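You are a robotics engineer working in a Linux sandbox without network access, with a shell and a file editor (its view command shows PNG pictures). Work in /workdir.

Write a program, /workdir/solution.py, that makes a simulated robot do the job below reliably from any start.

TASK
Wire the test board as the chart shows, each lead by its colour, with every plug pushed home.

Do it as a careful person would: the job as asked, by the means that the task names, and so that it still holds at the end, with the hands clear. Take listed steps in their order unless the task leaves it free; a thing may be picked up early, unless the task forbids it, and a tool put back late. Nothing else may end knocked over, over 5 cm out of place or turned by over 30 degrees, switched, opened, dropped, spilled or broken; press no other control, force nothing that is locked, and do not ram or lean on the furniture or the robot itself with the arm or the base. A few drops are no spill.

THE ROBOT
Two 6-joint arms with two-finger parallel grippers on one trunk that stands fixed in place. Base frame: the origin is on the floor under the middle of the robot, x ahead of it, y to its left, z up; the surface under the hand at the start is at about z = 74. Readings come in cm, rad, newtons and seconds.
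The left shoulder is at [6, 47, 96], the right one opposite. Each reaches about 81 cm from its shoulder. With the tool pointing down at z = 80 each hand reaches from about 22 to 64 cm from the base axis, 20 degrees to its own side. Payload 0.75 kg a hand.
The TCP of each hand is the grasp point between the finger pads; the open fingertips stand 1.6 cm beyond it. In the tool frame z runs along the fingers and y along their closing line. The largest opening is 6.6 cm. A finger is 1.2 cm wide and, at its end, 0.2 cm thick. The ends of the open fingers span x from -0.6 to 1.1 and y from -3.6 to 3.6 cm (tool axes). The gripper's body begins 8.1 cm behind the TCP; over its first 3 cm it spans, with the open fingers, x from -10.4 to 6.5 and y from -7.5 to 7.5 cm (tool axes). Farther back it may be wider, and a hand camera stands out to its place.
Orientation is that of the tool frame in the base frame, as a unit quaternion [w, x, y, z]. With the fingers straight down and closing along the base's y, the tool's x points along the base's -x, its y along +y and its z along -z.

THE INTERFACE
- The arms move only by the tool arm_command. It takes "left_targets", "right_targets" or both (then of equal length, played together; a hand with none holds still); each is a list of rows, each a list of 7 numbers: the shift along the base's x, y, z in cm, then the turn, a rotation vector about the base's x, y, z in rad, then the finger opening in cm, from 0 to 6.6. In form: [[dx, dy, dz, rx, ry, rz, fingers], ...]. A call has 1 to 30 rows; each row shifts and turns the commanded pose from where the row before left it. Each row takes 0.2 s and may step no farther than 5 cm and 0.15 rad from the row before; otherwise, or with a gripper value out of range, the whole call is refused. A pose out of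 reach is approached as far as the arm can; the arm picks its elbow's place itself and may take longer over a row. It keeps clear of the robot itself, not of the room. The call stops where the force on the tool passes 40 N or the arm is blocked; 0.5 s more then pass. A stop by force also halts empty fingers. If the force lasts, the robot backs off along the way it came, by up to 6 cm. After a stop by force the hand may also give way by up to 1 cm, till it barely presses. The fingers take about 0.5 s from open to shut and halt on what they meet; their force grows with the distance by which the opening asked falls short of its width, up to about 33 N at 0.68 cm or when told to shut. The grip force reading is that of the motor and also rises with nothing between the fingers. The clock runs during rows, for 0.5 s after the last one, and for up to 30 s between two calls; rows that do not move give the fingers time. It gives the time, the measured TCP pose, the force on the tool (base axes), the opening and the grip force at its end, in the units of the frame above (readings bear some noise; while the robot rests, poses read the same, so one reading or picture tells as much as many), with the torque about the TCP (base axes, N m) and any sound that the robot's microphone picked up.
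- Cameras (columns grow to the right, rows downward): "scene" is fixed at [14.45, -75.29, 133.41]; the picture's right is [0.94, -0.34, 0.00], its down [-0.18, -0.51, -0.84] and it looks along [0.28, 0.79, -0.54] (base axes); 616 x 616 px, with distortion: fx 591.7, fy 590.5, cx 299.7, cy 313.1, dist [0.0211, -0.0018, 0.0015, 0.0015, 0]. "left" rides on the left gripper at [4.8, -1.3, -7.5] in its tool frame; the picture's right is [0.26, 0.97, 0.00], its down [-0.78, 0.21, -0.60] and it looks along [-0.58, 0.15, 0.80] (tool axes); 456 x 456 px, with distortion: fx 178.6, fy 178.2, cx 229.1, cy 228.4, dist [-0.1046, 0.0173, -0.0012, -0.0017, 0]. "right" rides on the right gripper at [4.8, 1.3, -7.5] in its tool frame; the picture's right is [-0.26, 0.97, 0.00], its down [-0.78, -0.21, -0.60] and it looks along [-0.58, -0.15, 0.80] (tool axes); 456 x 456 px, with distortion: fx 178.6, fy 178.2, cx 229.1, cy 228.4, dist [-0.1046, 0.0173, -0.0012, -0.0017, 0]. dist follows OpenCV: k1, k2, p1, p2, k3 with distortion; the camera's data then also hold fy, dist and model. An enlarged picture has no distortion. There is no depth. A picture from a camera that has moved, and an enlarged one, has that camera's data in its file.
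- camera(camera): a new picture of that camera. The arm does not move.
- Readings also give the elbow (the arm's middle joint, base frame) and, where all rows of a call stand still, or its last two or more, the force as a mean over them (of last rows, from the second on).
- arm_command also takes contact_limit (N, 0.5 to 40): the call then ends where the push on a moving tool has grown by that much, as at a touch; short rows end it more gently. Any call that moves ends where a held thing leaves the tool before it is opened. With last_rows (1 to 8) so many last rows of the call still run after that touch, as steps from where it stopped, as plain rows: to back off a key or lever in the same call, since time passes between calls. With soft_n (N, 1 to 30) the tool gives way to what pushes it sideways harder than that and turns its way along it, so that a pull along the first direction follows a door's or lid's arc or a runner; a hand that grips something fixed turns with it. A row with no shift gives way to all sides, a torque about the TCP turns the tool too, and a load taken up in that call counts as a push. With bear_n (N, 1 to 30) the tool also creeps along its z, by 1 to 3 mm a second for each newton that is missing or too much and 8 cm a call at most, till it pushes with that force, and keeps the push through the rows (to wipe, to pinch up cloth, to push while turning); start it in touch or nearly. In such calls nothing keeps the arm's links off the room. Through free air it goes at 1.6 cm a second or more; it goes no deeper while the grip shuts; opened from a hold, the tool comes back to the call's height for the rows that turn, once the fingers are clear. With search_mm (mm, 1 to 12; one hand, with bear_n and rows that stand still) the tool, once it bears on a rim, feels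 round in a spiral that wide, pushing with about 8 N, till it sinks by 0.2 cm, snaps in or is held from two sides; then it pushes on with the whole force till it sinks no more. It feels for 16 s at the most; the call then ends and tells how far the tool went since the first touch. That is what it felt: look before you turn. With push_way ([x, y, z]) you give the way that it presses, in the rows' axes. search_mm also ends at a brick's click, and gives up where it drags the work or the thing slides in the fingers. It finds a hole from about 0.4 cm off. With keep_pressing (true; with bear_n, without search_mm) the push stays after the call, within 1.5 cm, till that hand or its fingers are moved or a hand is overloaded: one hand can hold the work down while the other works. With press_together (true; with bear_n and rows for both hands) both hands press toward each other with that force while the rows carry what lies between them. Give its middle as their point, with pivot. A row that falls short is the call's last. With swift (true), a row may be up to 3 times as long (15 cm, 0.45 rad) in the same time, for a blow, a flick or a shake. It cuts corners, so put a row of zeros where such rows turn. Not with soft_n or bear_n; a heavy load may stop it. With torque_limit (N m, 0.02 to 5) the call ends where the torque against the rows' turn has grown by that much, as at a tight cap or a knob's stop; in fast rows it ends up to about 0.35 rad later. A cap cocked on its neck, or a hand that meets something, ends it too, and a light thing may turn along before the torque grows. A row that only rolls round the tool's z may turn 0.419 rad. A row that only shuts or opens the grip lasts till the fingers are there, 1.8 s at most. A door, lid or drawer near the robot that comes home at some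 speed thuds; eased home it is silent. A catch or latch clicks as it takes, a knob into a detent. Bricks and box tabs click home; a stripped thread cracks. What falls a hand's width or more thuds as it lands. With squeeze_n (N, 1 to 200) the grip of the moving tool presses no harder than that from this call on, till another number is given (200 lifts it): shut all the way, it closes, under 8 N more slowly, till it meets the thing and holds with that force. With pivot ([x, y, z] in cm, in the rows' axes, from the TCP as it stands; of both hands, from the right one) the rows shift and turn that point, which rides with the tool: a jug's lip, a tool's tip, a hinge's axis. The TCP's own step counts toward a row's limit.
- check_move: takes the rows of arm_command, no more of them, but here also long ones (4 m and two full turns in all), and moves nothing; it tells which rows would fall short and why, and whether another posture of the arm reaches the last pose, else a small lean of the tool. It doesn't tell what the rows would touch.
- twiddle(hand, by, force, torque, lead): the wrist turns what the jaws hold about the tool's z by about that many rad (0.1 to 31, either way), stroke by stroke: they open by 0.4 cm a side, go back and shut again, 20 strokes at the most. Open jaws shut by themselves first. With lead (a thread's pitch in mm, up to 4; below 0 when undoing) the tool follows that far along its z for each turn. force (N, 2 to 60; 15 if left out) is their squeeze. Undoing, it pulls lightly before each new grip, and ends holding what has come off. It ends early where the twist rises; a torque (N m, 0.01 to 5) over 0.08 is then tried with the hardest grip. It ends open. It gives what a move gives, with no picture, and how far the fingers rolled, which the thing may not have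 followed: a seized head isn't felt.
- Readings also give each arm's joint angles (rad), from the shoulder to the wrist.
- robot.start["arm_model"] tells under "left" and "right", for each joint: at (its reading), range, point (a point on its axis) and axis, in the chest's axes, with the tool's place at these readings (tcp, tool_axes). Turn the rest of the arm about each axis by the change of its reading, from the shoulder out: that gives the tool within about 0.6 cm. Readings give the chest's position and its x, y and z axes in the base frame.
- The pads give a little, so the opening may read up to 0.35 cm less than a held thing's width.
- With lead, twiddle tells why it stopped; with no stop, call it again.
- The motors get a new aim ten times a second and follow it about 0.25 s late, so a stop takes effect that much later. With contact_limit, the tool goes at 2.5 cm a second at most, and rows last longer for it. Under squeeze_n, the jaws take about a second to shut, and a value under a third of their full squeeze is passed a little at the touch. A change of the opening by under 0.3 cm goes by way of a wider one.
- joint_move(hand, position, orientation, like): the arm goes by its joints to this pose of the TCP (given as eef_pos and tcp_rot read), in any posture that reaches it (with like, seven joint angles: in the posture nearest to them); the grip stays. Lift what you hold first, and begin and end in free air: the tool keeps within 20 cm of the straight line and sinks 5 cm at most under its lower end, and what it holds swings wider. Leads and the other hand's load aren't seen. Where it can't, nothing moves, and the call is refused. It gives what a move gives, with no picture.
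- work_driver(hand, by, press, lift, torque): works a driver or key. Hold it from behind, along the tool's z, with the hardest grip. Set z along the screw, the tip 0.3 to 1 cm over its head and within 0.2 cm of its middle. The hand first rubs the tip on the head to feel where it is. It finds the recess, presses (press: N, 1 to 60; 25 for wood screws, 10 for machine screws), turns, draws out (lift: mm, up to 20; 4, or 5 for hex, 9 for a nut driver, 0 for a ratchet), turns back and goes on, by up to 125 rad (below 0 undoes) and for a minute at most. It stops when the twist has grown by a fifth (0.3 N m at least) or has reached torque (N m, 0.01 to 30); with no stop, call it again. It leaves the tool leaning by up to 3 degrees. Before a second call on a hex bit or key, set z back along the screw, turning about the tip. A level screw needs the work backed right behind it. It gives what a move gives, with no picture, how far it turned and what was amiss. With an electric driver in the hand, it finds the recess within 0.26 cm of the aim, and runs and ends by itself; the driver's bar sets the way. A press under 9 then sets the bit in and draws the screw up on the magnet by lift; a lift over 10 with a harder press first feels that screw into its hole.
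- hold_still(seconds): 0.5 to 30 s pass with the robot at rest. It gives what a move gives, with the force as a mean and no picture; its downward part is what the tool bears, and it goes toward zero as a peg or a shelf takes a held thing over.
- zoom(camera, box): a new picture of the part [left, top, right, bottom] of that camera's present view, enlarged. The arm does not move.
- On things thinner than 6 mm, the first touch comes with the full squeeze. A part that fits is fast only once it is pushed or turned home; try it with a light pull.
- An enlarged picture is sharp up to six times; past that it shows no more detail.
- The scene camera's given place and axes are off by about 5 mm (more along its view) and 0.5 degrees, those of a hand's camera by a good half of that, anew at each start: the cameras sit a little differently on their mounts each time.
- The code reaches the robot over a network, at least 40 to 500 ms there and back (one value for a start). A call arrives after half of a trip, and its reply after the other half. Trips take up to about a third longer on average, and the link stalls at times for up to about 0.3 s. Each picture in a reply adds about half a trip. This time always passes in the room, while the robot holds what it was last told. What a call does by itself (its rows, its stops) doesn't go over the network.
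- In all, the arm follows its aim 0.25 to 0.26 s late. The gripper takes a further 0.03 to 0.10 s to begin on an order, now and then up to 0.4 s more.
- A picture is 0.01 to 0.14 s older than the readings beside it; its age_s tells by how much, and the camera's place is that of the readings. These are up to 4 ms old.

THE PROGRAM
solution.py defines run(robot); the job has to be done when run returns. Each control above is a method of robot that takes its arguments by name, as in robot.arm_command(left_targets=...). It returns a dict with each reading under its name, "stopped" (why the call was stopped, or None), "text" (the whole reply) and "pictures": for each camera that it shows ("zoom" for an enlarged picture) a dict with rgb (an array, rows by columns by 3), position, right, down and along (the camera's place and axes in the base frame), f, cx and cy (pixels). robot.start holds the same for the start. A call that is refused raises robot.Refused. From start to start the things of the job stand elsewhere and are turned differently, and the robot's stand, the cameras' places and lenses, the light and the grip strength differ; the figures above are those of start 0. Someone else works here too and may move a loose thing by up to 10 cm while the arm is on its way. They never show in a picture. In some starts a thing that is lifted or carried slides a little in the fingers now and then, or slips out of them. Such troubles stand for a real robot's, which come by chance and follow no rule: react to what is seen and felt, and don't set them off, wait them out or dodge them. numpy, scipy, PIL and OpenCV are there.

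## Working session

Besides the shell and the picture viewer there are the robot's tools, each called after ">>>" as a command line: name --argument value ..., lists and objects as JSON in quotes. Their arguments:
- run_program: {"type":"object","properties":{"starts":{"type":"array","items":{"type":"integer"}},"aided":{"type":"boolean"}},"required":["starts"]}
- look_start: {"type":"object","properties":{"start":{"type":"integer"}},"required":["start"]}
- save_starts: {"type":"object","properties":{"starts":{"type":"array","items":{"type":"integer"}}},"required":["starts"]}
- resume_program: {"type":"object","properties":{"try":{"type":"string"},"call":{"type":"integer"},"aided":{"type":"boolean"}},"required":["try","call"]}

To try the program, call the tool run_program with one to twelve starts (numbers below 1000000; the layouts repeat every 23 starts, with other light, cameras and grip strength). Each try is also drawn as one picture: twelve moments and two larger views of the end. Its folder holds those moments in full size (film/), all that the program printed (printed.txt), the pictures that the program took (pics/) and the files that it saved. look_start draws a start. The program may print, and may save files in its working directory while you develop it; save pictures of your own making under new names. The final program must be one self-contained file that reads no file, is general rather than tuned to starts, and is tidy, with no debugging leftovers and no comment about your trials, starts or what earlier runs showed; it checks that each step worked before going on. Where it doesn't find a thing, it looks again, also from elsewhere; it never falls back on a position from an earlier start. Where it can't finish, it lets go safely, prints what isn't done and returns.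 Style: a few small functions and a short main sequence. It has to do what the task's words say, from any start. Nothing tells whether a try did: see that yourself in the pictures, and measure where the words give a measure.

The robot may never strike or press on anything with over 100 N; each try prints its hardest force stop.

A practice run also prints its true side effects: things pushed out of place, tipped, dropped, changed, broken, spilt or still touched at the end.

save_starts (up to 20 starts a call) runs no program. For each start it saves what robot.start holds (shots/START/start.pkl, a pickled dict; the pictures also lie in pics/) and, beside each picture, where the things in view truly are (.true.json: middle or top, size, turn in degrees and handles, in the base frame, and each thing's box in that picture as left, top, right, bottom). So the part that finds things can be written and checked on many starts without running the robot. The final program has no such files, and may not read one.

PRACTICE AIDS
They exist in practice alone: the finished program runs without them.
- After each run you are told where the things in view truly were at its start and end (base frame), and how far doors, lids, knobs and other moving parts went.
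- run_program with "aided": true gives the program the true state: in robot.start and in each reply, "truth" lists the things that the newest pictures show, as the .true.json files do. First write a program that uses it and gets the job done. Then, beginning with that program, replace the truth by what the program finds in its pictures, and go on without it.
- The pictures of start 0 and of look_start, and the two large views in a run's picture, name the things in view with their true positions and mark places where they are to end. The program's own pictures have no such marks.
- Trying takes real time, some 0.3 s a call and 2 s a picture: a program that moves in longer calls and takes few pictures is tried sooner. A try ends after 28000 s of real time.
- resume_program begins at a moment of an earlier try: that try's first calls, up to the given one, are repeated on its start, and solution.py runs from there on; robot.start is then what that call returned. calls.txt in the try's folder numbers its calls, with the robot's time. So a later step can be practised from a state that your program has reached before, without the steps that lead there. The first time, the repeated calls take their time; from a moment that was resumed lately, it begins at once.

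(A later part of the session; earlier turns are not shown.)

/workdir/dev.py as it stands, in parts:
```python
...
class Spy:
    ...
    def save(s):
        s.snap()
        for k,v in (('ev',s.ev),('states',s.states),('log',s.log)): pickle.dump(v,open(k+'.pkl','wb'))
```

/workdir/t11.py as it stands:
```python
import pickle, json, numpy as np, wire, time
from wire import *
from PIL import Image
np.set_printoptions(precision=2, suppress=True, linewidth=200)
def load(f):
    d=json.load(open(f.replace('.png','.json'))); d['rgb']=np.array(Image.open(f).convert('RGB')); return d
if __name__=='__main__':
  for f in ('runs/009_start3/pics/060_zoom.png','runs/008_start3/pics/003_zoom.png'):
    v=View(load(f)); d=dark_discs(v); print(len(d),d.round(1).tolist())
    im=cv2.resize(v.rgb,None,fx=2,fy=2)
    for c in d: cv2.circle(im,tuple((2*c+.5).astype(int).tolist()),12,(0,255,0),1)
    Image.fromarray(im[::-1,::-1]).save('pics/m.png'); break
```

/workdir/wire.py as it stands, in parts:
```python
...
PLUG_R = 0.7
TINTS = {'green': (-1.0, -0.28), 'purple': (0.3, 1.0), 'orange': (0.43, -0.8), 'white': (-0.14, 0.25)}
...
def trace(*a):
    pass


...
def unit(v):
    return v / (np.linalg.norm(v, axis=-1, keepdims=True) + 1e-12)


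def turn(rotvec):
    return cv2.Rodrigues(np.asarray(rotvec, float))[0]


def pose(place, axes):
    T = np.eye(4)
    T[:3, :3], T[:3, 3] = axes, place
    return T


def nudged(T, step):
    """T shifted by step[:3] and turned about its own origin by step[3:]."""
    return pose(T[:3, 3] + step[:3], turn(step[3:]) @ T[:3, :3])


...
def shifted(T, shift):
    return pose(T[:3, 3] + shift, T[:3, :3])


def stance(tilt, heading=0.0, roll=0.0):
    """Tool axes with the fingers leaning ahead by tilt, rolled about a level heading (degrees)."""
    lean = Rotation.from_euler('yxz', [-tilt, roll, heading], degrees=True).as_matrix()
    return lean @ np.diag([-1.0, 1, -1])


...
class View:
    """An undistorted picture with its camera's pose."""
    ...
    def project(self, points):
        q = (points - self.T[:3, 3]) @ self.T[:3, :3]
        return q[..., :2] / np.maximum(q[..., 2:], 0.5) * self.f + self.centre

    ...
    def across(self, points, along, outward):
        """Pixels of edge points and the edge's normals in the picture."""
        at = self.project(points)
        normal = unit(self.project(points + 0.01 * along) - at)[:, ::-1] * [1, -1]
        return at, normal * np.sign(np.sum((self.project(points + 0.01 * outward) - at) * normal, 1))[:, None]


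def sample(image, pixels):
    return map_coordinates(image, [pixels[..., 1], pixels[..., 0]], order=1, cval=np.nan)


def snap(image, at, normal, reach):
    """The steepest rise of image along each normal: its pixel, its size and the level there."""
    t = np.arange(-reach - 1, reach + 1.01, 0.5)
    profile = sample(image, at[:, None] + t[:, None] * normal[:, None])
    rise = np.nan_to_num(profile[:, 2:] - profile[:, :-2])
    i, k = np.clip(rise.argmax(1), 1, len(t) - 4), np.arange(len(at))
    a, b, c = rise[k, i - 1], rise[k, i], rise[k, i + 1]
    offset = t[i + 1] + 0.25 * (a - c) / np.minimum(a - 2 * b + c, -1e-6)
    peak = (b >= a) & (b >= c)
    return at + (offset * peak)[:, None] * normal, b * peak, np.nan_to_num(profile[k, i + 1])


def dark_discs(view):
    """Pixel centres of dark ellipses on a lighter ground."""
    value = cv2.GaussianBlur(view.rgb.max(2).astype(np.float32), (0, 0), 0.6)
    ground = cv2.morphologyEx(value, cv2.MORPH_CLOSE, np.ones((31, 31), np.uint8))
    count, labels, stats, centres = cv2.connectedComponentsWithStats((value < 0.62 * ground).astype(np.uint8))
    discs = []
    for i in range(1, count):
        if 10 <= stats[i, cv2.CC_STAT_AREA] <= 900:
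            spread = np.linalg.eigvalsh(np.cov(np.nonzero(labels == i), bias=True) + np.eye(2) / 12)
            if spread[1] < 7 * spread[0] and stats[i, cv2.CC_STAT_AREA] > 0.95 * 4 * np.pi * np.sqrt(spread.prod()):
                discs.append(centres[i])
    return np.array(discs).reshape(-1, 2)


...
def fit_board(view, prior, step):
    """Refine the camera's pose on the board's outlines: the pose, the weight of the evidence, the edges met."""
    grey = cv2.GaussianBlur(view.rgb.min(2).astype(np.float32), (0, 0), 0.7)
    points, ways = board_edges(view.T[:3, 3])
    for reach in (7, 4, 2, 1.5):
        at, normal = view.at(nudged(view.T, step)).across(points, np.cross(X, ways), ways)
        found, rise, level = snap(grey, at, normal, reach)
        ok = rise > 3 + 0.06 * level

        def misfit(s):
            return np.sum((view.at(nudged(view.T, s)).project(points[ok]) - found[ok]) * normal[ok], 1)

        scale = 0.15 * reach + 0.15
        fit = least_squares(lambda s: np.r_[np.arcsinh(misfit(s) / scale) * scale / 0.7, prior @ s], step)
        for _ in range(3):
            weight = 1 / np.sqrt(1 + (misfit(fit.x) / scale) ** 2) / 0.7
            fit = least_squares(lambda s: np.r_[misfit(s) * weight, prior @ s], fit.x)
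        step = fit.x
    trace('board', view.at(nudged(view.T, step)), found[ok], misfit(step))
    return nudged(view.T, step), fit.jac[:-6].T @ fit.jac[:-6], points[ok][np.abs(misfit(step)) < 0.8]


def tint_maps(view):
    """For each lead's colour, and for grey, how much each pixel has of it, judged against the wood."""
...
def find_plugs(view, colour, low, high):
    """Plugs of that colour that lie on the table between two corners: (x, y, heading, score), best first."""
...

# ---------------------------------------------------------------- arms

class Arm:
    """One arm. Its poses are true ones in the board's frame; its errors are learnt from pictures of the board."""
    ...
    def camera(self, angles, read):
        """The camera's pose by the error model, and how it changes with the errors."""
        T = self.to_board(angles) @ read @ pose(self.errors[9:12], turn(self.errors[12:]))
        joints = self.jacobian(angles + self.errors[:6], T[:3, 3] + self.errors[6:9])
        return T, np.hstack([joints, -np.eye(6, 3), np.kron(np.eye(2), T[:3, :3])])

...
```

View /workdir/pics/m.png

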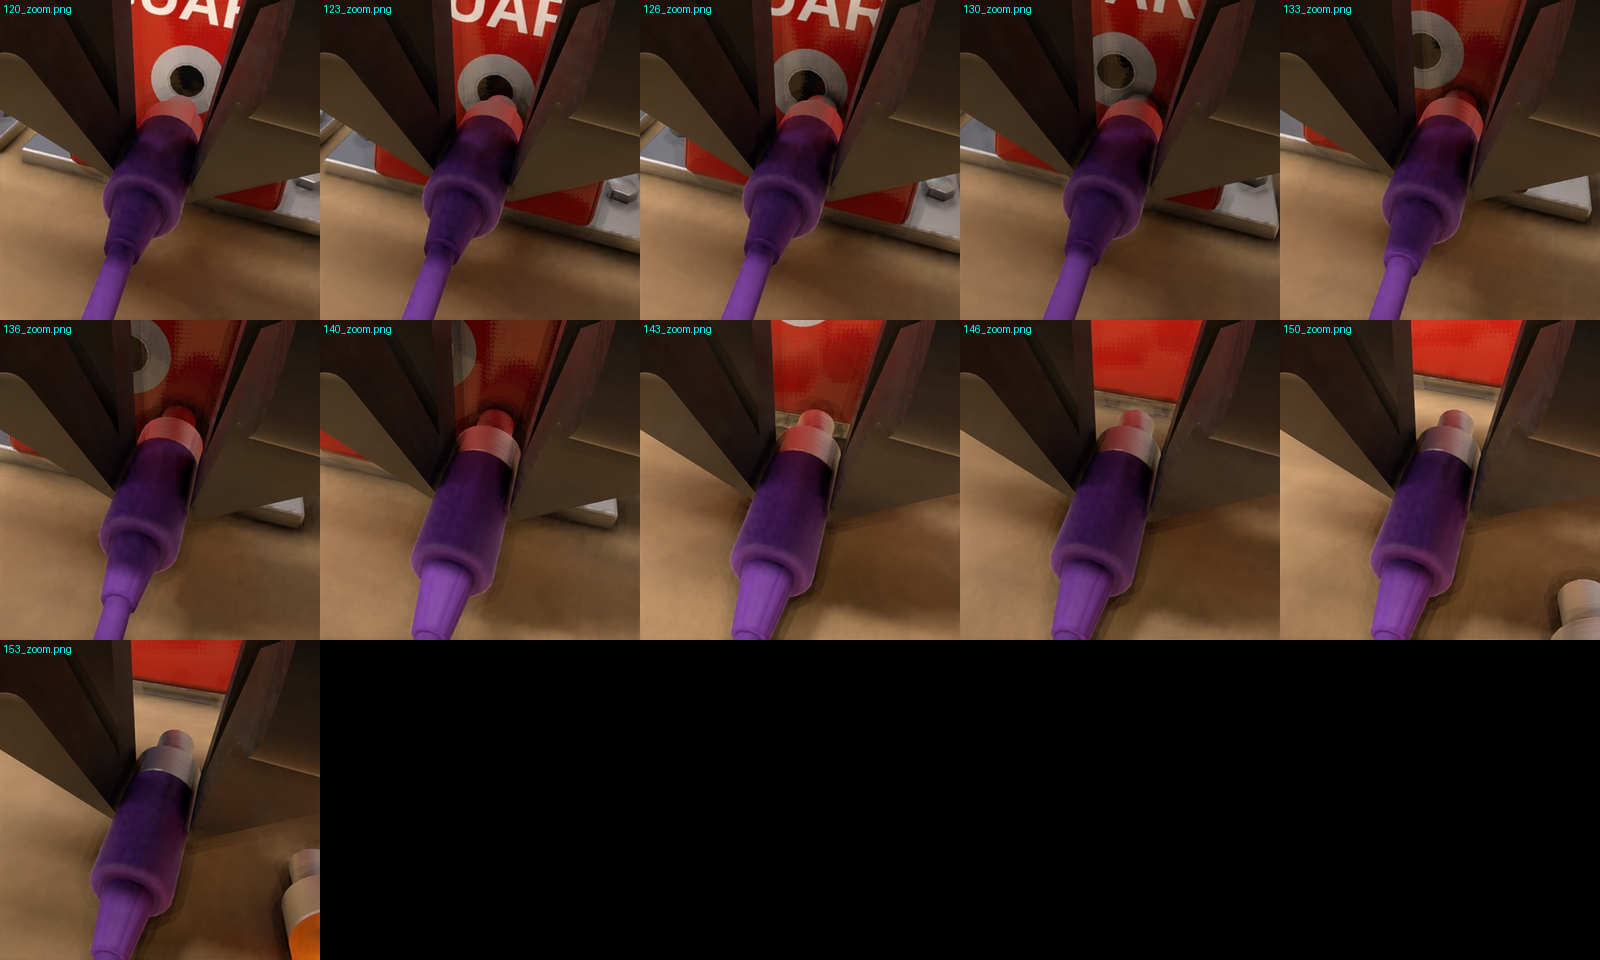

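```bash
cd /workdir; python3 - <<'E'
s=open('wire.py').read()
a=s.index("# ---------------------------------------------------------------- arms")
s=s[:a]+'''def plug_edges(eye):
    """A plug's outlines seen from behind, in its own frame: points, tangents, outward ways, and which ones bound its colour."""
    up = unit(eye * [0, 1, 1])
    side, edges = np.cross(X, up), []

    def rim(s, radius, degrees, coloured, rounding=0.0):
        for angle in np.radians(np.r_[degrees, -degrees]):
            out = np.cos(angle) * up + np.sin(angle) * side
            middle, tangent = s * X + (radius - rounding) * out, np.cross(X, out)
            way = unit(np.cross(tangent, middle - eye))
            way *= np.sign(way @ out)
            edges.append((middle + rounding * way, tangent, way, coloured))

    def flank(back, front, count, coloured):
        slope = (front[1] - back[1]) / (front[0] - back[0])
        for (s, radius), sign in itertools.product(np.linspace(back, front, count), (-1, 1)):
            angle = sign * np.arccos((radius - slope * (s - eye[0])) / (eye @ up))
            out = np.cos(angle) * up + np.sin(angle) * side
            edges.append((s * X + radius * out, X + slope * out, out, coloured))

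    flank((-2.25, SHAPE[0]), (-1.7, SHAPE[1]), 12, True)
    rim(SHAPE[2], PLUG_R, np.arange(90, 140, 3.5), True, SHAPE[3])
    flank((-0.95, PLUG_R), (1.1, PLUG_R), 20, True)
    rim(1.15, PLUG_R, np.arange(2.5, 76, 5), True)
    rim(SHAPE[4], PLUG_R, np.arange(35, 81, 5), False)
    rim(TIP, 0.4, np.arange(4, 81, 8), False, SHAPE[5])
    return [np.array(column) for column in zip(*edges)]


SHAPE = [0.296, 0.358, -1.15, 0.12, 1.9, 0.15]
TIP = 2.95


def fit_plug(view, colour, guess, doubt):
    """Refine a plug's pose on its outlines in a close view: the pose and the share of the outline that was met."""
    tint = cv2.GaussianBlur(tint_maps(view)['grey' if colour == 'white' else colour], (0, 0), 2)
    level = np.log(cv2.GaussianBlur(view.rgb.astype(np.float32), (0, 0), 1.2) + 12)
    placed = lambda step: guess @ pose(step[:3], turn(np.r_[0, step[3:]]))
    step = np.zeros(5)
    for reach in (36, 18, 8, 4, 3):
        T = placed(step)
        points, tangents, ways, coloured = plug_edges((view.T[:3, 3] - T[:3, 3]) @ T[:3, :3])
        seen = lambda step: view.at(np.linalg.inv(placed(step)) @ view.T)
        at, normal = seen(step).across(points, tangents, ways)
        if reach > 10:
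            found, rise = snap(-tint, at, normal, reach)
            ok = (rise > 0.05) & coloured & ((colour != 'white') | (points[:, 0] < 0))
        else:
            found, rise = snap(level, at, normal, reach)
            ok = rise > 0.04
        misfit = lambda step: np.sum((seen(step).project(points[ok]) - found[ok]) * normal[ok], 1)
        step = robust_fit(misfit, step, 0.15 * reach + 0.3, np.diag(1 / doubt)).x
    trace('plugfit', seen(step), points, found[ok], misfit(step))
    return placed(step), np.sum(np.abs(misfit(step)) < 1.5) / len(points)


'''+s[a:]
a=s.index("def snap("); b=s.index("def dark_discs(")
s=s[:a]+'''def snap(image, at, normal, reach):
    """The steepest rise of a grey image, or change of a coloured one, along each normal: its pixel and its size."""
    t = np.arange(-reach - 1, reach + 1.01, 0.5)
    pixels = at[:, None] + t[:, None] * normal[:, None]
    profile = np.stack([sample(layer, pixels) for layer in cv2.split(image)])
    rise = np.nan_to_num(profile[..., 2:] - profile[..., :-2])
    rise = rise[0] if image.ndim == 2 else np.linalg.norm(rise - 0.6 * rise.mean(0), axis=0)
    i, k = np.clip(rise.argmax(1), 1, len(t) - 4), np.arange(len(at))
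    a, b, c = rise[k, i - 1], rise[k, i], rise[k, i + 1]
    offset = t[i + 1] + 0.25 * (a - c) / np.minimum(a - 2 * b + c, -1e-6)
    peak = (b >= a) & (b >= c)
    return at + (offset * peak)[:, None] * normal, b * peak


def robust_fit(misfit, start, scale, prior):
    """Least squares on pixel misfits, of which those well over scale count little."""
    fit = least_squares(lambda s: np.r_[np.arcsinh(misfit(s) / scale) * scale / 0.7, prior @ s], start)
    for _ in range(3):
        weight = 1 / np.sqrt(1 + (misfit(fit.x) / scale) ** 2) / 0.7
        fit = least_squares(lambda s: np.r_[misfit(s) * weight, prior @ s], fit.x)
    return fit


'''+s[b:]
a=s.index("        found, rise, level = snap(grey"); b=s.index("    trace('board'")
s=s[:a]+'''        found, rise = snap(grey, at, normal, reach)
        ok = rise > 3 + 0.06 * sample(grey, found)
        misfit = lambda s: np.sum((view.at(nudged(view.T, s)).project(points[ok]) - found[ok]) * normal[ok], 1)
        fit = robust_fit(misfit, step, 0.15 * reach + 0.15, prior)
        step = fit.x
'''+s[b:]
open('wire.py','w').write(s)
E
cat > ov.py <<'E'
import numpy as np, cv2
from PIL import Image
def overlay(view,points,found,mis,k=1.4,crop=None,text=''):
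    im=cv2.resize(np.clip(255*(view.rgb/255.)**0.7,0,255).astype(np.uint8),None,fx=k,fy=k)
    P=lambda p:tuple(((p+.5)*k*16-8).astype(int).tolist())
    if points is not None:
        for p in view.project(points): cv2.circle(im,P(p),14,(0,255,255),-1,cv2.LINE_AA,4)
    for p,m in zip(found,mis): cv2.circle(im,P(p),12,(255,255,0) if abs(m)<1.5 else (255,0,0),-1,cv2.LINE_AA,4)
    im=np.ascontiguousarray(im[::-1,::-1])
    if crop: im=np.ascontiguousarray(im[int(crop[1]*k):int(crop[3]*k),int(crop[0]*k):int(crop[2]*k)])
    cv2.putText(im,text,(3,14),0,0.5,(255,255,255),1)
    return im
def sheet(ims,cols,out='pics/m.png'):
    ims=ims+[ims[0]*0]*(-len(ims)%cols)
    Image.fromarray(np.vstack([np.hstack(ims[i:i+cols]) for i in range(0,len(ims),cols)])).save(out)
E
cat > t13.py <<'E'
from t11 import *
from ov import *
ims=[]; last=[]
wire.trace=lambda k,*a: last.append(a)
for k,n,a in pickle.load(open('runs/010_start3/ev.pkl','rb')):
    if k!='keep': continue
    colour,arm,v,here,held=a; t=time.time()
    T,share=fit_plug(v,colour,here@held,np.array([.4,.3,.3,.06,.03]))
    d=np.linalg.inv(here@held)@T; h=np.linalg.inv(here)@T
    print(n,colour,round(share,2),d[:3,3],np.degrees(Rotation.from_matrix(d[:3,:3]).as_rotvec()),'tip in tool',h[:3]@[TIP,0,0,1],'centre',h[:3,3],round(time.time()-t,2))
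    ims.append(overlay(*last[-1],k=1.5,crop=(100,20,356,440)))
sheet(ims,4)
E
python3 t13.py
```

```text
Traceback (most recent call last):
  File "/workdir/t13.py", line 12, in <module>
    sheet(ims,4)
    ~~~~~^^^^^^^
  File "/workdir/ov.py", line 14, in sheet
    ims=ims+[ims[0]*0]*(-len(ims)%cols)
             ~~~^^^
IndexError: list index out of range
```

```bash
cd /workdir; cat >> ov.py <<'E'
import pickle, glob, json, wire
def views(run):
    d=glob.glob(f'runs/{run}*')[0]
    log=pickle.load(open(d+'/log.pkl','rb')); st=pickle.load(open(d+'/states.pkl','rb'))
    Z=[l for l in log if l[1]=='zoom']; F=sorted(glob.glob(d+'/pics/*zoom.png'))[-len(Z):]
    out={}
    for (n,_,kw,r),f in zip(Z,F):
        j=json.load(open(f.replace('.png','.json'))); j['rgb']=np.array(Image.open(f).convert('RGB'))
        A=wire.Arm.__new__(wire.Arm); A.__dict__.update([s for s in st[n-1] if s['name']==kw['camera']][0])
        v=wire.View(j); v.read=v.T; v.T,J=A.camera(A.angles,v.read)
        v.prior=np.linalg.inv(np.linalg.cholesky(J@A.spread@J.T+A.SCATTER)); v.arm=A; v.box=kw['box']; v.file=f; v.truth=r.get('truth')
        out[n]=v
    return out
E
cat > t13.py <<'E'
from t11 import *
from ov import *
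ims=[]; last=[]
wire.trace=lambda k,*a: last.append(a)
V=views('010'); V.update(views('011'))
for n,colour,tilt in ((29,'white',20),(44,'green',30),(76,'orange',30),(91,'purple',30),(94,'purple',30),(100,'purple',30),(108,'purple',30),(130,'purple',30)):
    v=V[n]; here=v.arm.here; held=pose([0,0,1.15],stance(tilt).T); t=time.time()
    T,share=fit_plug(v,colour,here@held,np.array([.4,.3,.3,.06,.03]))
    d=np.linalg.inv(here@held)@T; h=np.linalg.inv(here)@T
    print(n,colour,round(share,2),d[:3,3],np.degrees(Rotation.from_matrix(d[:3,:3]).as_rotvec()),'tip in tool',h[:3]@[TIP,0,0,1],'centre',h[:3,3],round(time.time()-t,2))
    ims.append(overlay(*last[-1],k=1.5,crop=(100,20,356,440)))
sheet(ims,4)
E
python3 t13.py
```

```text
29 white 0.55 [-0.8   0.04  0.14] [-0.    4.59 -2.42] tip in tool [-1.98 -0.08  1.97] centre [0.7  0.04 0.75] 0.26
44 green 0.73 [-0.96  0.01  0.13] [-0.    1.55 -1.19] tip in tool [-1.75 -0.05  2.11] centre [0.76 0.01 0.56] 0.21
76 orange 0.7 [-0.52 -0.07 -0.07] [-0.    0.59  0.11] tip in tool [-2.05 -0.06  2.45] centre [ 0.49 -0.07  0.95] 0.26
91 purple 0.77 [-0.95 -0.09 -0.02] [0.   2.13 0.43] tip in tool [-1.66 -0.06  2.26] centre [ 0.84 -0.09  0.69] 0.19
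94 purple 0.65 [-0.96 -0.09  0.03] [0.   2.18 0.55] tip in tool [-1.68 -0.06  2.21] centre [ 0.81 -0.09  0.64] 0.15
100 purple 0.62 [-0.89 -0.09 -0.04] [-0.    1.7   0.45] tip in tool [-1.72 -0.07  2.29] centre [ 0.79 -0.09  0.74] 0.17Traceback (most recent call last):
  File "/workdir/t13.py", line 7, in <module>
    v=V[n]; here=v.arm.here; held=pose([0,0,1.15],stance(tilt).T); t=time.time()
      ~^^^
KeyError: 108
```

```bash
cd /workdir; sed -i 's/(108,/(109,/' t13.py; python3 t13.py | tail -2
```

```text
109 purple 0.65 [-1.09 -0.1   0.05] [-0.    4.67  1.41] tip in tool [-1.5  -0.03  2.24] centre [ 0.92 -0.1   0.56] 0.32
130 purple 0.24 [-0.98 -0.3   0.64] [ -0.    -5.86 -10.54] tip in tool [-2.12 -0.84  1.29] centre [ 0.53 -0.3   0.11] 0.26
```

View /workdir/pics/m.png

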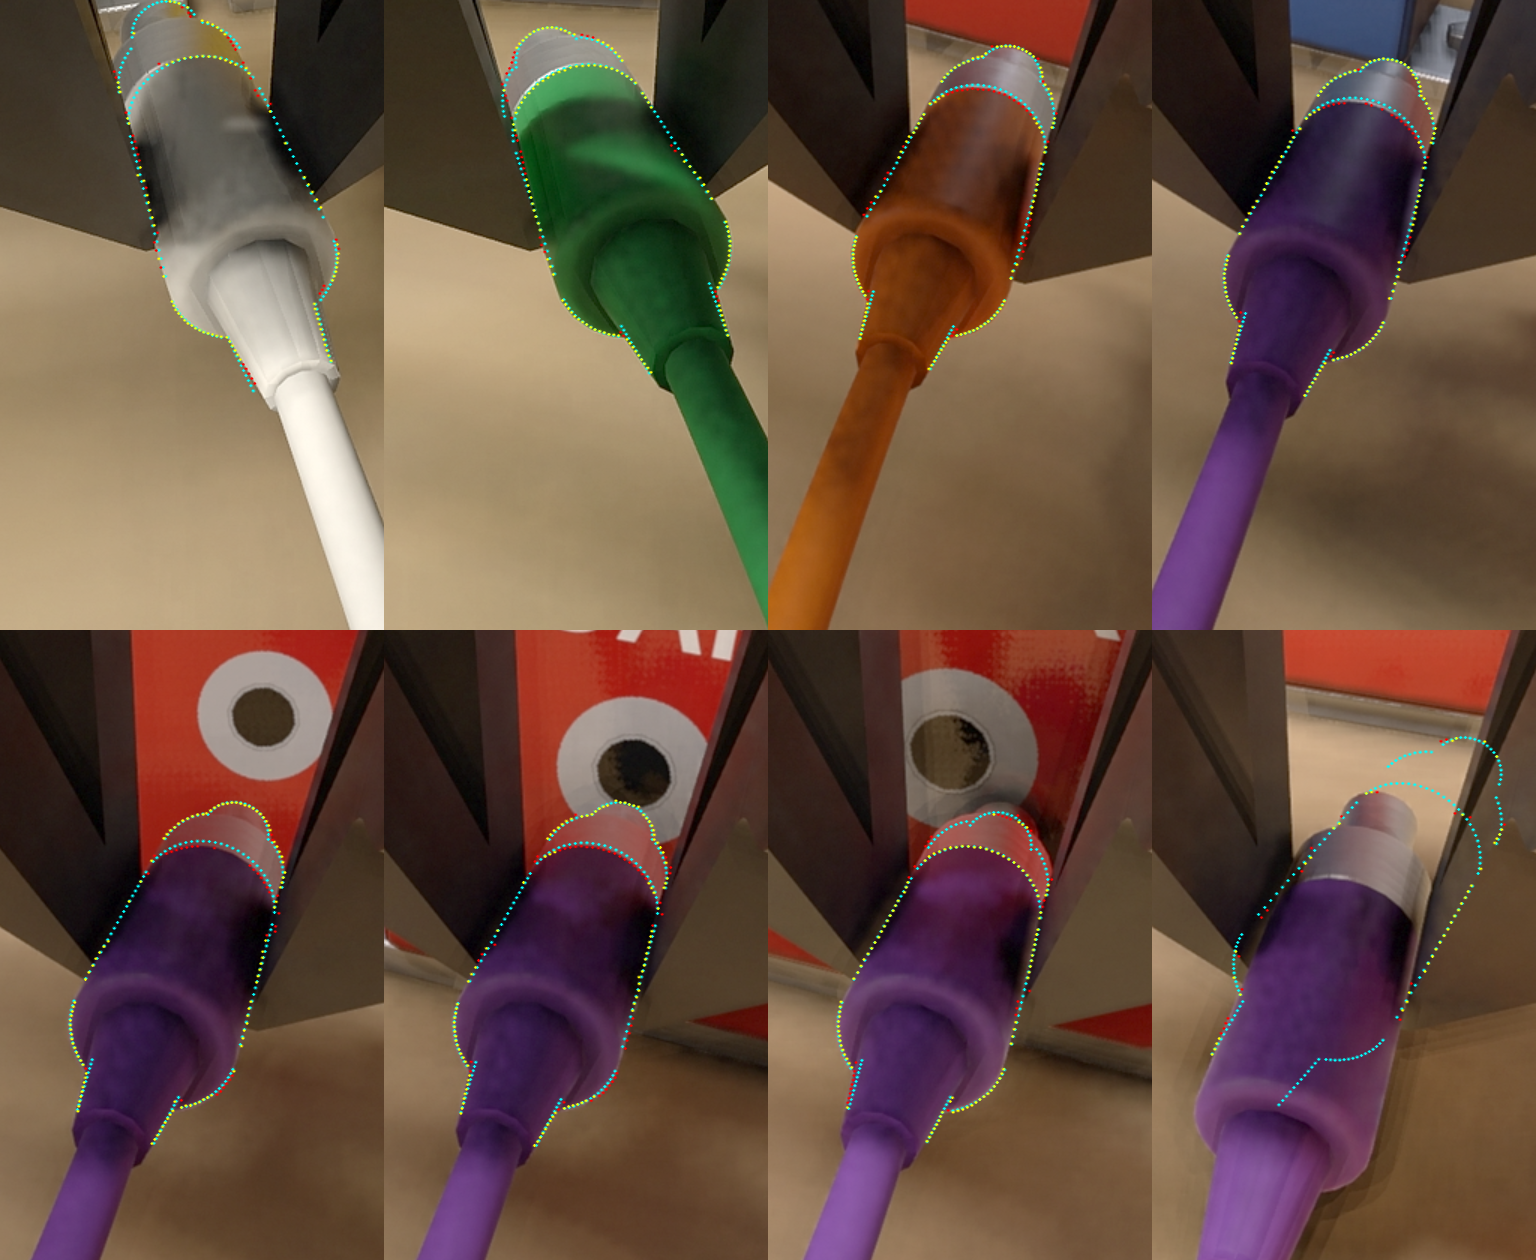

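```bash
cd /workdir; python3 - <<'E'
import json
d=json.load(open('shots/3/pics/000_scene.true.json')); d=d if isinstance(d,list) else d.get('things',d)
print([t for t in d if 'plug' in t['name']][0])
s=open('wire.py').read()
s=s.replace("rim(1.15, PLUG_R, np.arange(2.5, 76, 5), True)","rim(SHAPE[6], SHAPE[8], np.arange(2.5, 76, 5), True)").replace("rim(SHAPE[4], PLUG_R, np.arange(35, 81, 5), False)","rim(SHAPE[4], SHAPE[8], np.arange(35, 81, 5), False)").replace("rim(TIP, 0.4,","rim(TIP, SHAPE[7],").replace("1.9, 0.15]","1.9, 0.15, 1.05, 0.4, 0.7]").replace("(1.1, PLUG_R), 20","(0.95, PLUG_R), 20")
open('wire.py','w').write(s)
E
cat > t14.py <<'E'
from t11 import *
from ov import *
from scipy.sparse import lil_matrix
last=[]
wire.trace=lambda k,*a: last.append(a)
V=views('010'); V.update(views('011'))
items=[]
for n,colour,tilt in ((29,'white',20),(26,'white',20),(44,'green',30),(41,'green',30),(73,'orange',30),(76,'orange',30),(88,'purple',30),(91,'purple',30),(94,'purple',30),(100,'purple',30)):
    v=V[n]; items.append([v,colour,v.arm.here@pose([0.5,0,0.85],stance(tilt).T)])
v=V[130]; items.append([v,'purple',v.arm.here@pose([1.3,0,0.85],stance(19).T)])
for n in (21,36,68,83,19,34,66,81):
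    v=V[n]
    for c in TINTS:
        for p in find_plugs(v,c,(-30,-45),(-3,45)):
            T=pose([p[0]-.4,p[1],.7],turn([0,0,p[2]])); px=v.project(T[:3,3]); d=(T[:3,3]-v.T[:3,3])@v.T[:3,2]
            if p[3]>1.4 and v.f/d>20 and (np.abs(px-228)<190).all(): items.append([v,c,T])
print(len(items))
for it in range(3):
    obs=[]; ims=[]
    for k,(v,c,T) in enumerate(items):
        T,share=fit_plug(v,c,T,np.array([.4,.3,.3,.1,.1])); items[k][2]=T
        level=np.log(cv2.GaussianBlur(v.rgb.astype(np.float32),(0,0),1.0)+12)
        s=v.at(np.linalg.inv(T)@v.T); P,tg,w,col=plug_edges(s.T[:3,3]); at,nm=s.across(P,tg,w)
        f,rise=snap(level,at,nm,4); ok=rise>0.05
        obs.append((s,f,nm,ok)); 
        if it==2:
            px=456-v.project(T[:3,3]); im=overlay(*last[-1],k=1.5,text=f'{k} {share:.2f}'); im=cv2.copyMakeBorder(im,400,400,400,400,0)
            h=int(min(330,v.f/((T[:3,3]-v.T[:3,3])@v.T[:3,2])*4.2)); x,y=(px*1.5+400).astype(int)
            ims.append(cv2.resize(im[y-h:y+h,x-h:x+h],(320,320))); print(k,c,round(share,2),T[:3,3],np.degrees(np.arcsin(T[2,0])).round(1))
    S0=np.array(wire.SHAPE); N=len(S0)
    def res(x):
        wire.SHAPE[:]=x[:N]; out=[]
        for k,(s,f,nm,ok) in enumerate(obs):
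            d=x[N+5*k:N+5*k+5]; s2=s.at(np.linalg.inv(pose(d[:3],turn(np.r_[0,d[3:]])))@s.T)
            out.append(np.r_[np.sum((s2.project(plug_edges(s.T[:3,3])[0])-f)*nm,1)*ok,d/[1,1,1,.2,.2]])
        return np.concatenate(out)
    x0=np.r_[S0,np.zeros(5*len(obs))]; m=len(res(x0))//len(obs); sp=lil_matrix((m*len(obs),len(x0))); sp[:,:N]=1
    for k in range(len(obs)): sp[m*k:m*k+m,N+5*k:N+5*k+5]=1
    r=least_squares(res,x0,loss='cauchy',f_scale=0.7,jac_sparsity=sp,max_nfev=25,x_scale='jac'); wire.SHAPE[:]=r.x[:N]; print(np.round(r.x[:N],3).tolist(),r.cost)
sheet(ims[:25],5)
E
time python3 t14.py
```

```text
{'name': 'green plug', 'centre': [37.5, -3.6, 74.7], 'size': [1.4, 1.4, 5.4], 'yaw': -56.0, 'tilt': 90, 'foot_top_z': [74.0, 75.4], 'box': [253, 306, 284, 322]}
15
[0.295, 0.382, -1.145, 0.111, 1.894, 0.045, 1.028, 0.414, 0.711] 265.0118945222757
[0.291, 0.384, -1.147, 0.107, 1.891, -0.003, 1.024, 0.419, 0.714] 265.0658049274977
0 white 0.39 [ -9.03 -22.88   4.38] 16.2
1 white 0.34 [ -7.95 -22.42   0.21] -6.5
2 green 0.78 [-12.28  -8.81   4.36] -4.1
3 green 0.88 [-11.73  -8.25   0.94] -2.8
4 orange 0.21 [-8.36 15.81 -2.65] -63.1
5 orange 0.37 [-11.2   15.13   3.36] -48.7
6 purple 0.96 [-10.82  25.05   1.02] -3.0
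7 purple 0.91 [-11.17  25.19   4.92] -3.4
8 purple 0.78 [-6.73 18.34  4.37] -1.8
9 purple 0.75 [-4.25 18.49  4.3 ] -2.1
10 purple 0.93 [-9.45 18.24  1.69] 5.8
11 white 0.94 [ -8.98 -22.47   1.6 ] -8.6
12 green 0.99 [-11.64  -8.26   0.89] -3.0
13 green 0.88 [-16.38  -1.6    1.19] -4.8
14 orange 0.98 [-9.7   6.31  0.76] -1.9
[0.291, 0.385, -1.149, 0.106, 1.888, -0.004, 1.022, 0.423, 0.716] 279.1623586385349/workdir/wire.py:272: RuntimeWarning: invalid value encountered in arccos
  angle = sign * np.arccos((radius - slope * (s - eye[0])) / (eye @ up))

real	2m50.449s
user	2m49.669s
sys	0m0.770s
```

View /workdir/pics/m.png

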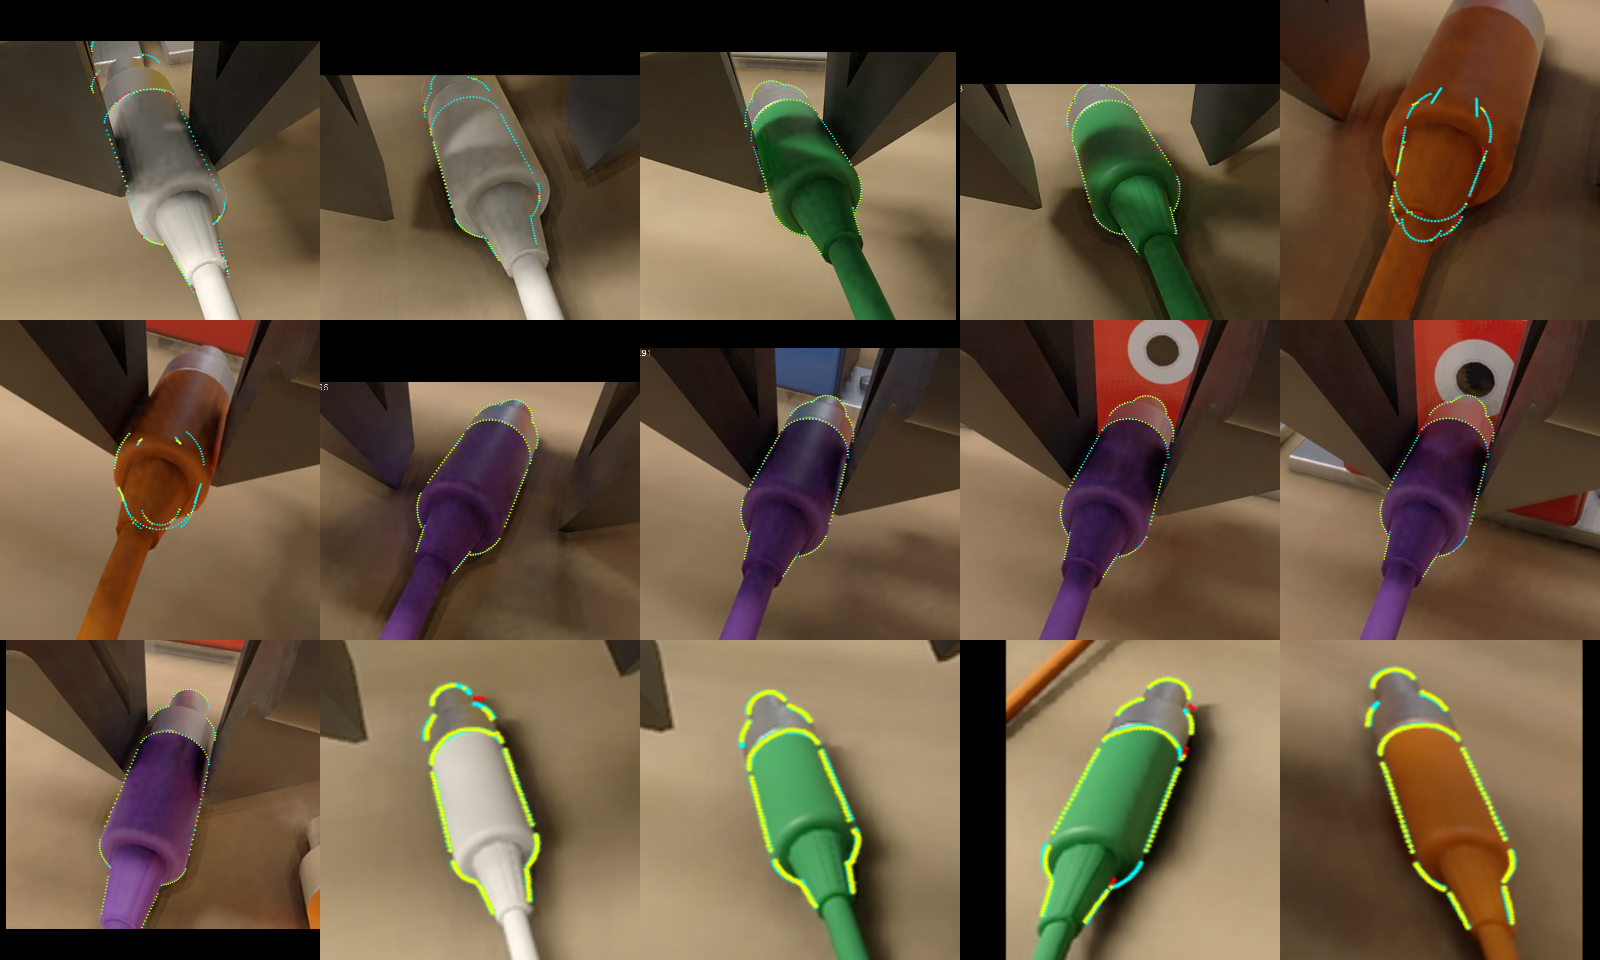

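```bash
cd /workdir; ls runs; grep -n "SHAPE\|^TIP" wire.py
```

```text
002_start1
004_start20
005_start14
005_start20
005_start3
005_start6
006_start14
006_start3
007_start3
008_start3
009_start3
010_start3
011_start3
276:    flank((-2.25, SHAPE[0]), (-1.7, SHAPE[1]), 12, True)
277:    rim(SHAPE[2], PLUG_R, np.arange(90, 140, 3.5), True, SHAPE[3])
279:    rim(SHAPE[6], SHAPE[8], np.arange(2.5, 76, 5), True)
280:    rim(SHAPE[4], SHAPE[8], np.arange(35, 81, 5), False)
281:    rim(TIP, SHAPE[7], np.arange(4, 81, 8), False, SHAPE[5])
285:SHAPE = [0.296, 0.358, -1.15, 0.12, 1.9, 0.15, 1.05, 0.4, 0.7]
286:TIP = 2.95
```

```bash
cd /workdir; python3 - <<'E'
s=open('wire.py').read()
a=s.index("def plug_edges("); b=s.index("# ---------------------------------------------------------------- arms")
s=s[:a]+'''def plug_edges(eye):
    """A plug's outlines as seen from eye, behind it, in its own frame: points, tangents and outward ways."""
    up, parts = unit(eye * [0, 1, 1]), []
    around = lambda angles: np.outer(np.cos(angles), up) + np.outer(np.sin(angles), np.cross(X, up))
    for s, radius, rounding, degrees in RIMS:
        out = around(np.radians(np.r_[degrees, -degrees]))
        middle, tangent = s * X + (radius - rounding) * out, np.cross(X, out)
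        way = unit(np.cross(tangent, middle - eye))
        way *= np.sign(np.sum(way * out, 1))[:, None]
        parts.append((middle + rounding * way, tangent, way))
    for back, front, count in FLANKS:
        slope = (front[1] - back[1]) / (front[0] - back[0])
        s, radius = np.tile(np.linspace(back, front, count).T, 2)
        out = around(np.repeat([-1, 1], count) * np.arccos(np.clip((radius - slope * (s - eye[0])) / (eye @ up), -1, 1)))
        parts.append((np.outer(s, X) + radius[:, None] * out, X + slope * out, out))
    return [np.vstack(column) for column in zip(*parts)]


RIMS = [(-1.15, PLUG_R, 0.11, np.arange(90, 140, 3.5)), (1.03, 0.71, 0, np.arange(2.5, 76, 5)),
        (1.9, 0.71, 0, np.arange(35, 81, 5)), (2.95, 0.42, 0.0, np.arange(4, 81, 8))]
FLANKS = [((-2.25, 0.29), (-1.7, 0.385), 10), ((-0.95, PLUG_R), (0.95, PLUG_R), 16)]
TIP = 2.95


def contrast(change):
    """The size of a change of log colours (first axis); a change of light alone counts less."""
    return np.linalg.norm(change - 0.6 * change.mean(0), axis=0)


def outline(view, T):
    """The pixels and normals of the outline of a plug with the pose T, and its points."""
    view = view.at(np.linalg.inv(T) @ view.T)
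    points, tangents, ways = plug_edges(view.T[:3, 3])
    return (*view.across(points, tangents, ways), points)


def search_plug(view, level, guesses, reach):
    """The guessed poses, each shifted across the view by up to reach to where its outline meets most edges; best first."""
    half = cv2.GaussianBlur(cv2.pyrDown(level), (0, 0), 0.6)
    gx, gy = (np.moveaxis(cv2.Sobel(half, cv2.CV_32F, *d) / 8, 2, 0) for d in ((1, 0), (0, 1)))
    sizes = np.array([contrast(gx * np.cos(a) + gy * np.sin(a)) for a in np.arange(16) * np.pi / 16])
    sizes = np.maximum(sizes - 2 * np.roll(sizes, 8, 0), 0)
    depth = lambda T: (T[:3, 3] - view.T[:3, 3]) @ view.T[:3, 2]
    span = int(reach * view.f / depth(guesses[0]) / 2) + 1
    maps = np.pad(sizes / (sizes + 0.02), [(0, 0), (span, span), (span, span)])
    found = []
    for T in guesses:
        at, normal, _ = outline(view, T)
        bins = np.rint(np.arctan2(normal[:, 1], normal[:, 0]) * 16 / np.pi).astype(int) % 16
        votes = np.zeros((2 * span + 1,) * 2)
        for b, (u, v) in zip(bins, np.rint(at / 2).astype(int)):
            if 0 <= u < half.shape[1] and 0 <= v < half.shape[0]:
                votes += maps[b, v:v + 2 * span + 1, u:u + 2 * span + 1]
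        shift = 2 * (np.array(np.unravel_index(votes.argmax(), votes.shape))[::-1] - span)
        found.append((votes.max(), shifted(T, view.T[:3, :2] @ shift * depth(T) / view.f)))
    return [T for _, T in sorted(found, key=lambda f: -f[0])]


def fit_plug(view, guess, doubt):
    """A plug's pose by its outline, and the share of that which was met. doubt: of the guess's place, pitch and heading."""
    level = np.log(cv2.GaussianBlur(view.rgb.astype(np.float32), (0, 0), 1.0) + 12)
    placed = lambda step: guess @ pose(step[:3], turn(np.r_[0, step[3:]]))
    sight = unit(guess[:3, 3] - view.T[:3, 3]) @ guess[:3, :3]
    grid = lambda width, pace: pace * np.arange(-(2.5 * width // pace), 2.5 * width // pace + 1)
    guesses = [placed(np.r_[far * sight, pitch, heading]) for far in grid(1 / np.linalg.norm(sight / doubt[:3]), 0.3)
               for pitch in grid(doubt[3], 0.035) for heading in grid(doubt[4], 0.035)]
    fits = []
    for T in search_plug(view, level, guesses, 2.5 * max(doubt[:3]))[:3]:
        off = np.linalg.inv(guess) @ T
        step = np.r_[off[:3, 3], -off[2, 0], off[1, 0]]
        for reach in (5, 3, 2):
            at, normal, points = outline(view, placed(step))
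            found, rise = snap(level, at, normal, reach)
            ok = rise > 0.035
            seen = lambda step: view.at(np.linalg.inv(placed(step)) @ view.T)
            misfit = lambda step: np.sum((seen(step).project(points[ok]) - found[ok]) * normal[ok], 1)
            step = robust_fit(misfit, step, 0.15 * reach + 0.3, np.diag(2 / np.array(doubt))).x
        fits.append((placed(step), np.sum(np.abs(misfit(step)) < 1.2) / len(points), (seen(step), points, found[ok], misfit(step))))
    best = max(fits, key=lambda fit: fit[1])
    trace('plugfit', *best[2])
    return best[:2]


'''+s[b:]
s=s.replace("np.linalg.norm(rise - 0.6 * rise.mean(0), axis=0)","contrast(rise)")
open('wire.py','w').write(s)
E
cat > t14.py <<'E'
from t11 import *
from ov import *
last=[]
wire.trace=lambda k,*a: last.append(a)
V=views('010'); V.update(views('011'))
items=[]
for n,colour,tilt,flat in ((29,'white',20,0),(26,'white',20,1),(44,'green',30,0),(41,'green',30,1),(73,'orange',30,1),(76,'orange',30,0),(88,'purple',30,1),(91,'purple',30,0),(94,'purple',30,0),(100,'purple',30,0),(109,'purple',30,0),(130,'purple',30,0)):
    v=V[n]; items.append([v,colour,v.arm.here@pose([0.5,0,0.85],stance(tilt).T),flat])
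for n in (21,36,68,83,19,34,66,81):
    v=V[n]
    for c in TINTS:
        for p in find_plugs(v,c,(-30,-45),(-3,45)):
            T=pose([p[0]-.4,p[1],.7],turn([0,0,p[2]])); px=v.project(T[:3,3]); d=(T[:3,3]-v.T[:3,3])@v.T[:3,2]
            if p[3]>1.4 and v.f/d>16 and (np.abs(px-228)<190).all(): items.append([v,c,T,2])
ims=[]
for k,(v,c,T,flat) in enumerate(items):
    t=time.time()
    if flat==1: T=pose(np.r_[T[:2,3],.7],turn([0,0,np.arctan2(T[1,0],T[0,0])]))
    T,share=fit_plug(v,T,np.array([.45,.4,.2,.012,.06] if flat else [.45,.3,.3,.1,.02])); items[k][2]=T
    px=456-v.project(T[:3,3]); im=overlay(*last[-1],k=1.5); im=cv2.copyMakeBorder(im,400,400,400,400,0)
    h=int(min(330,v.f/((T[:3,3]-v.T[:3,3])@v.T[:3,2])*4.2)); x,y=(px*1.5+400).astype(int)
    ims.append(cv2.resize(im[y-h:y+h,x-h:x+h],(320,320))); print(k,c,flat,round(share,2),T[:3,3],np.degrees(np.arcsin(T[2,0])).round(1),round(time.time()-t,1))
sheet(ims[:25],5); pickle.dump(items,open('items.pkl','wb'))
E
time python3 t14.py
```

```text
0 white 0 0.68 [ -9.54 -22.82   4.91] -6.3 0.6
1 white 1 0.6 [ -8.57 -22.42   0.97] -0.6 0.3
2 green 0 0.78 [-12.31  -8.82   4.37] -4.2 0.8
3 green 1 0.84 [-11.68  -8.23   0.9 ] -1.7 0.4
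4 orange 1 0.9 [-11.33  14.48   0.89] -2.2 0.4
5 orange 0 0.82 [-11.41  14.84   4.51] -1.6 1.0
6 purple 1 0.95 [-10.78  25.06   0.99] -2.4 0.4
7 purple 0 0.92 [-11.18  25.18   4.93] -3.5 0.8
8 purple 0 0.83 [-6.74 18.34  4.38] -2.0 0.7
9 purple 0 0.8 [-4.26 18.49  4.31] -2.2 0.9
10 purple 0 0.88 [-3.24 17.77  3.85] -3.5 0.8
11 purple 0 0.95 [-9.44 18.24  1.68] 5.8 0.7
12 white 2 0.78 [ -8.65 -22.49   1.16] -0.0 0.3
13 green 2 0.94 [-11.48  -8.18   0.72] -0.4 0.2
14 green 2 0.72 [-16.22  -1.16   0.83] -0.6 0.3
15 purple 2 0.84 [-10.76  24.89   0.72] -0.3 0.3
16 orange 2 0.98 [-9.61  6.27  0.68] -0.6 0.2
17 orange 2 0.99 [-11.19  14.51   0.69] -0.5 0.2
18 purple 2 0.93 [-10.76  33.56   0.83] -0.7 0.3
19 purple 2 0.9 [-10.59  25.09   0.83] -0.5 0.2
real	0m44.809s
user	0m44.064s
sys	0m0.697s
```

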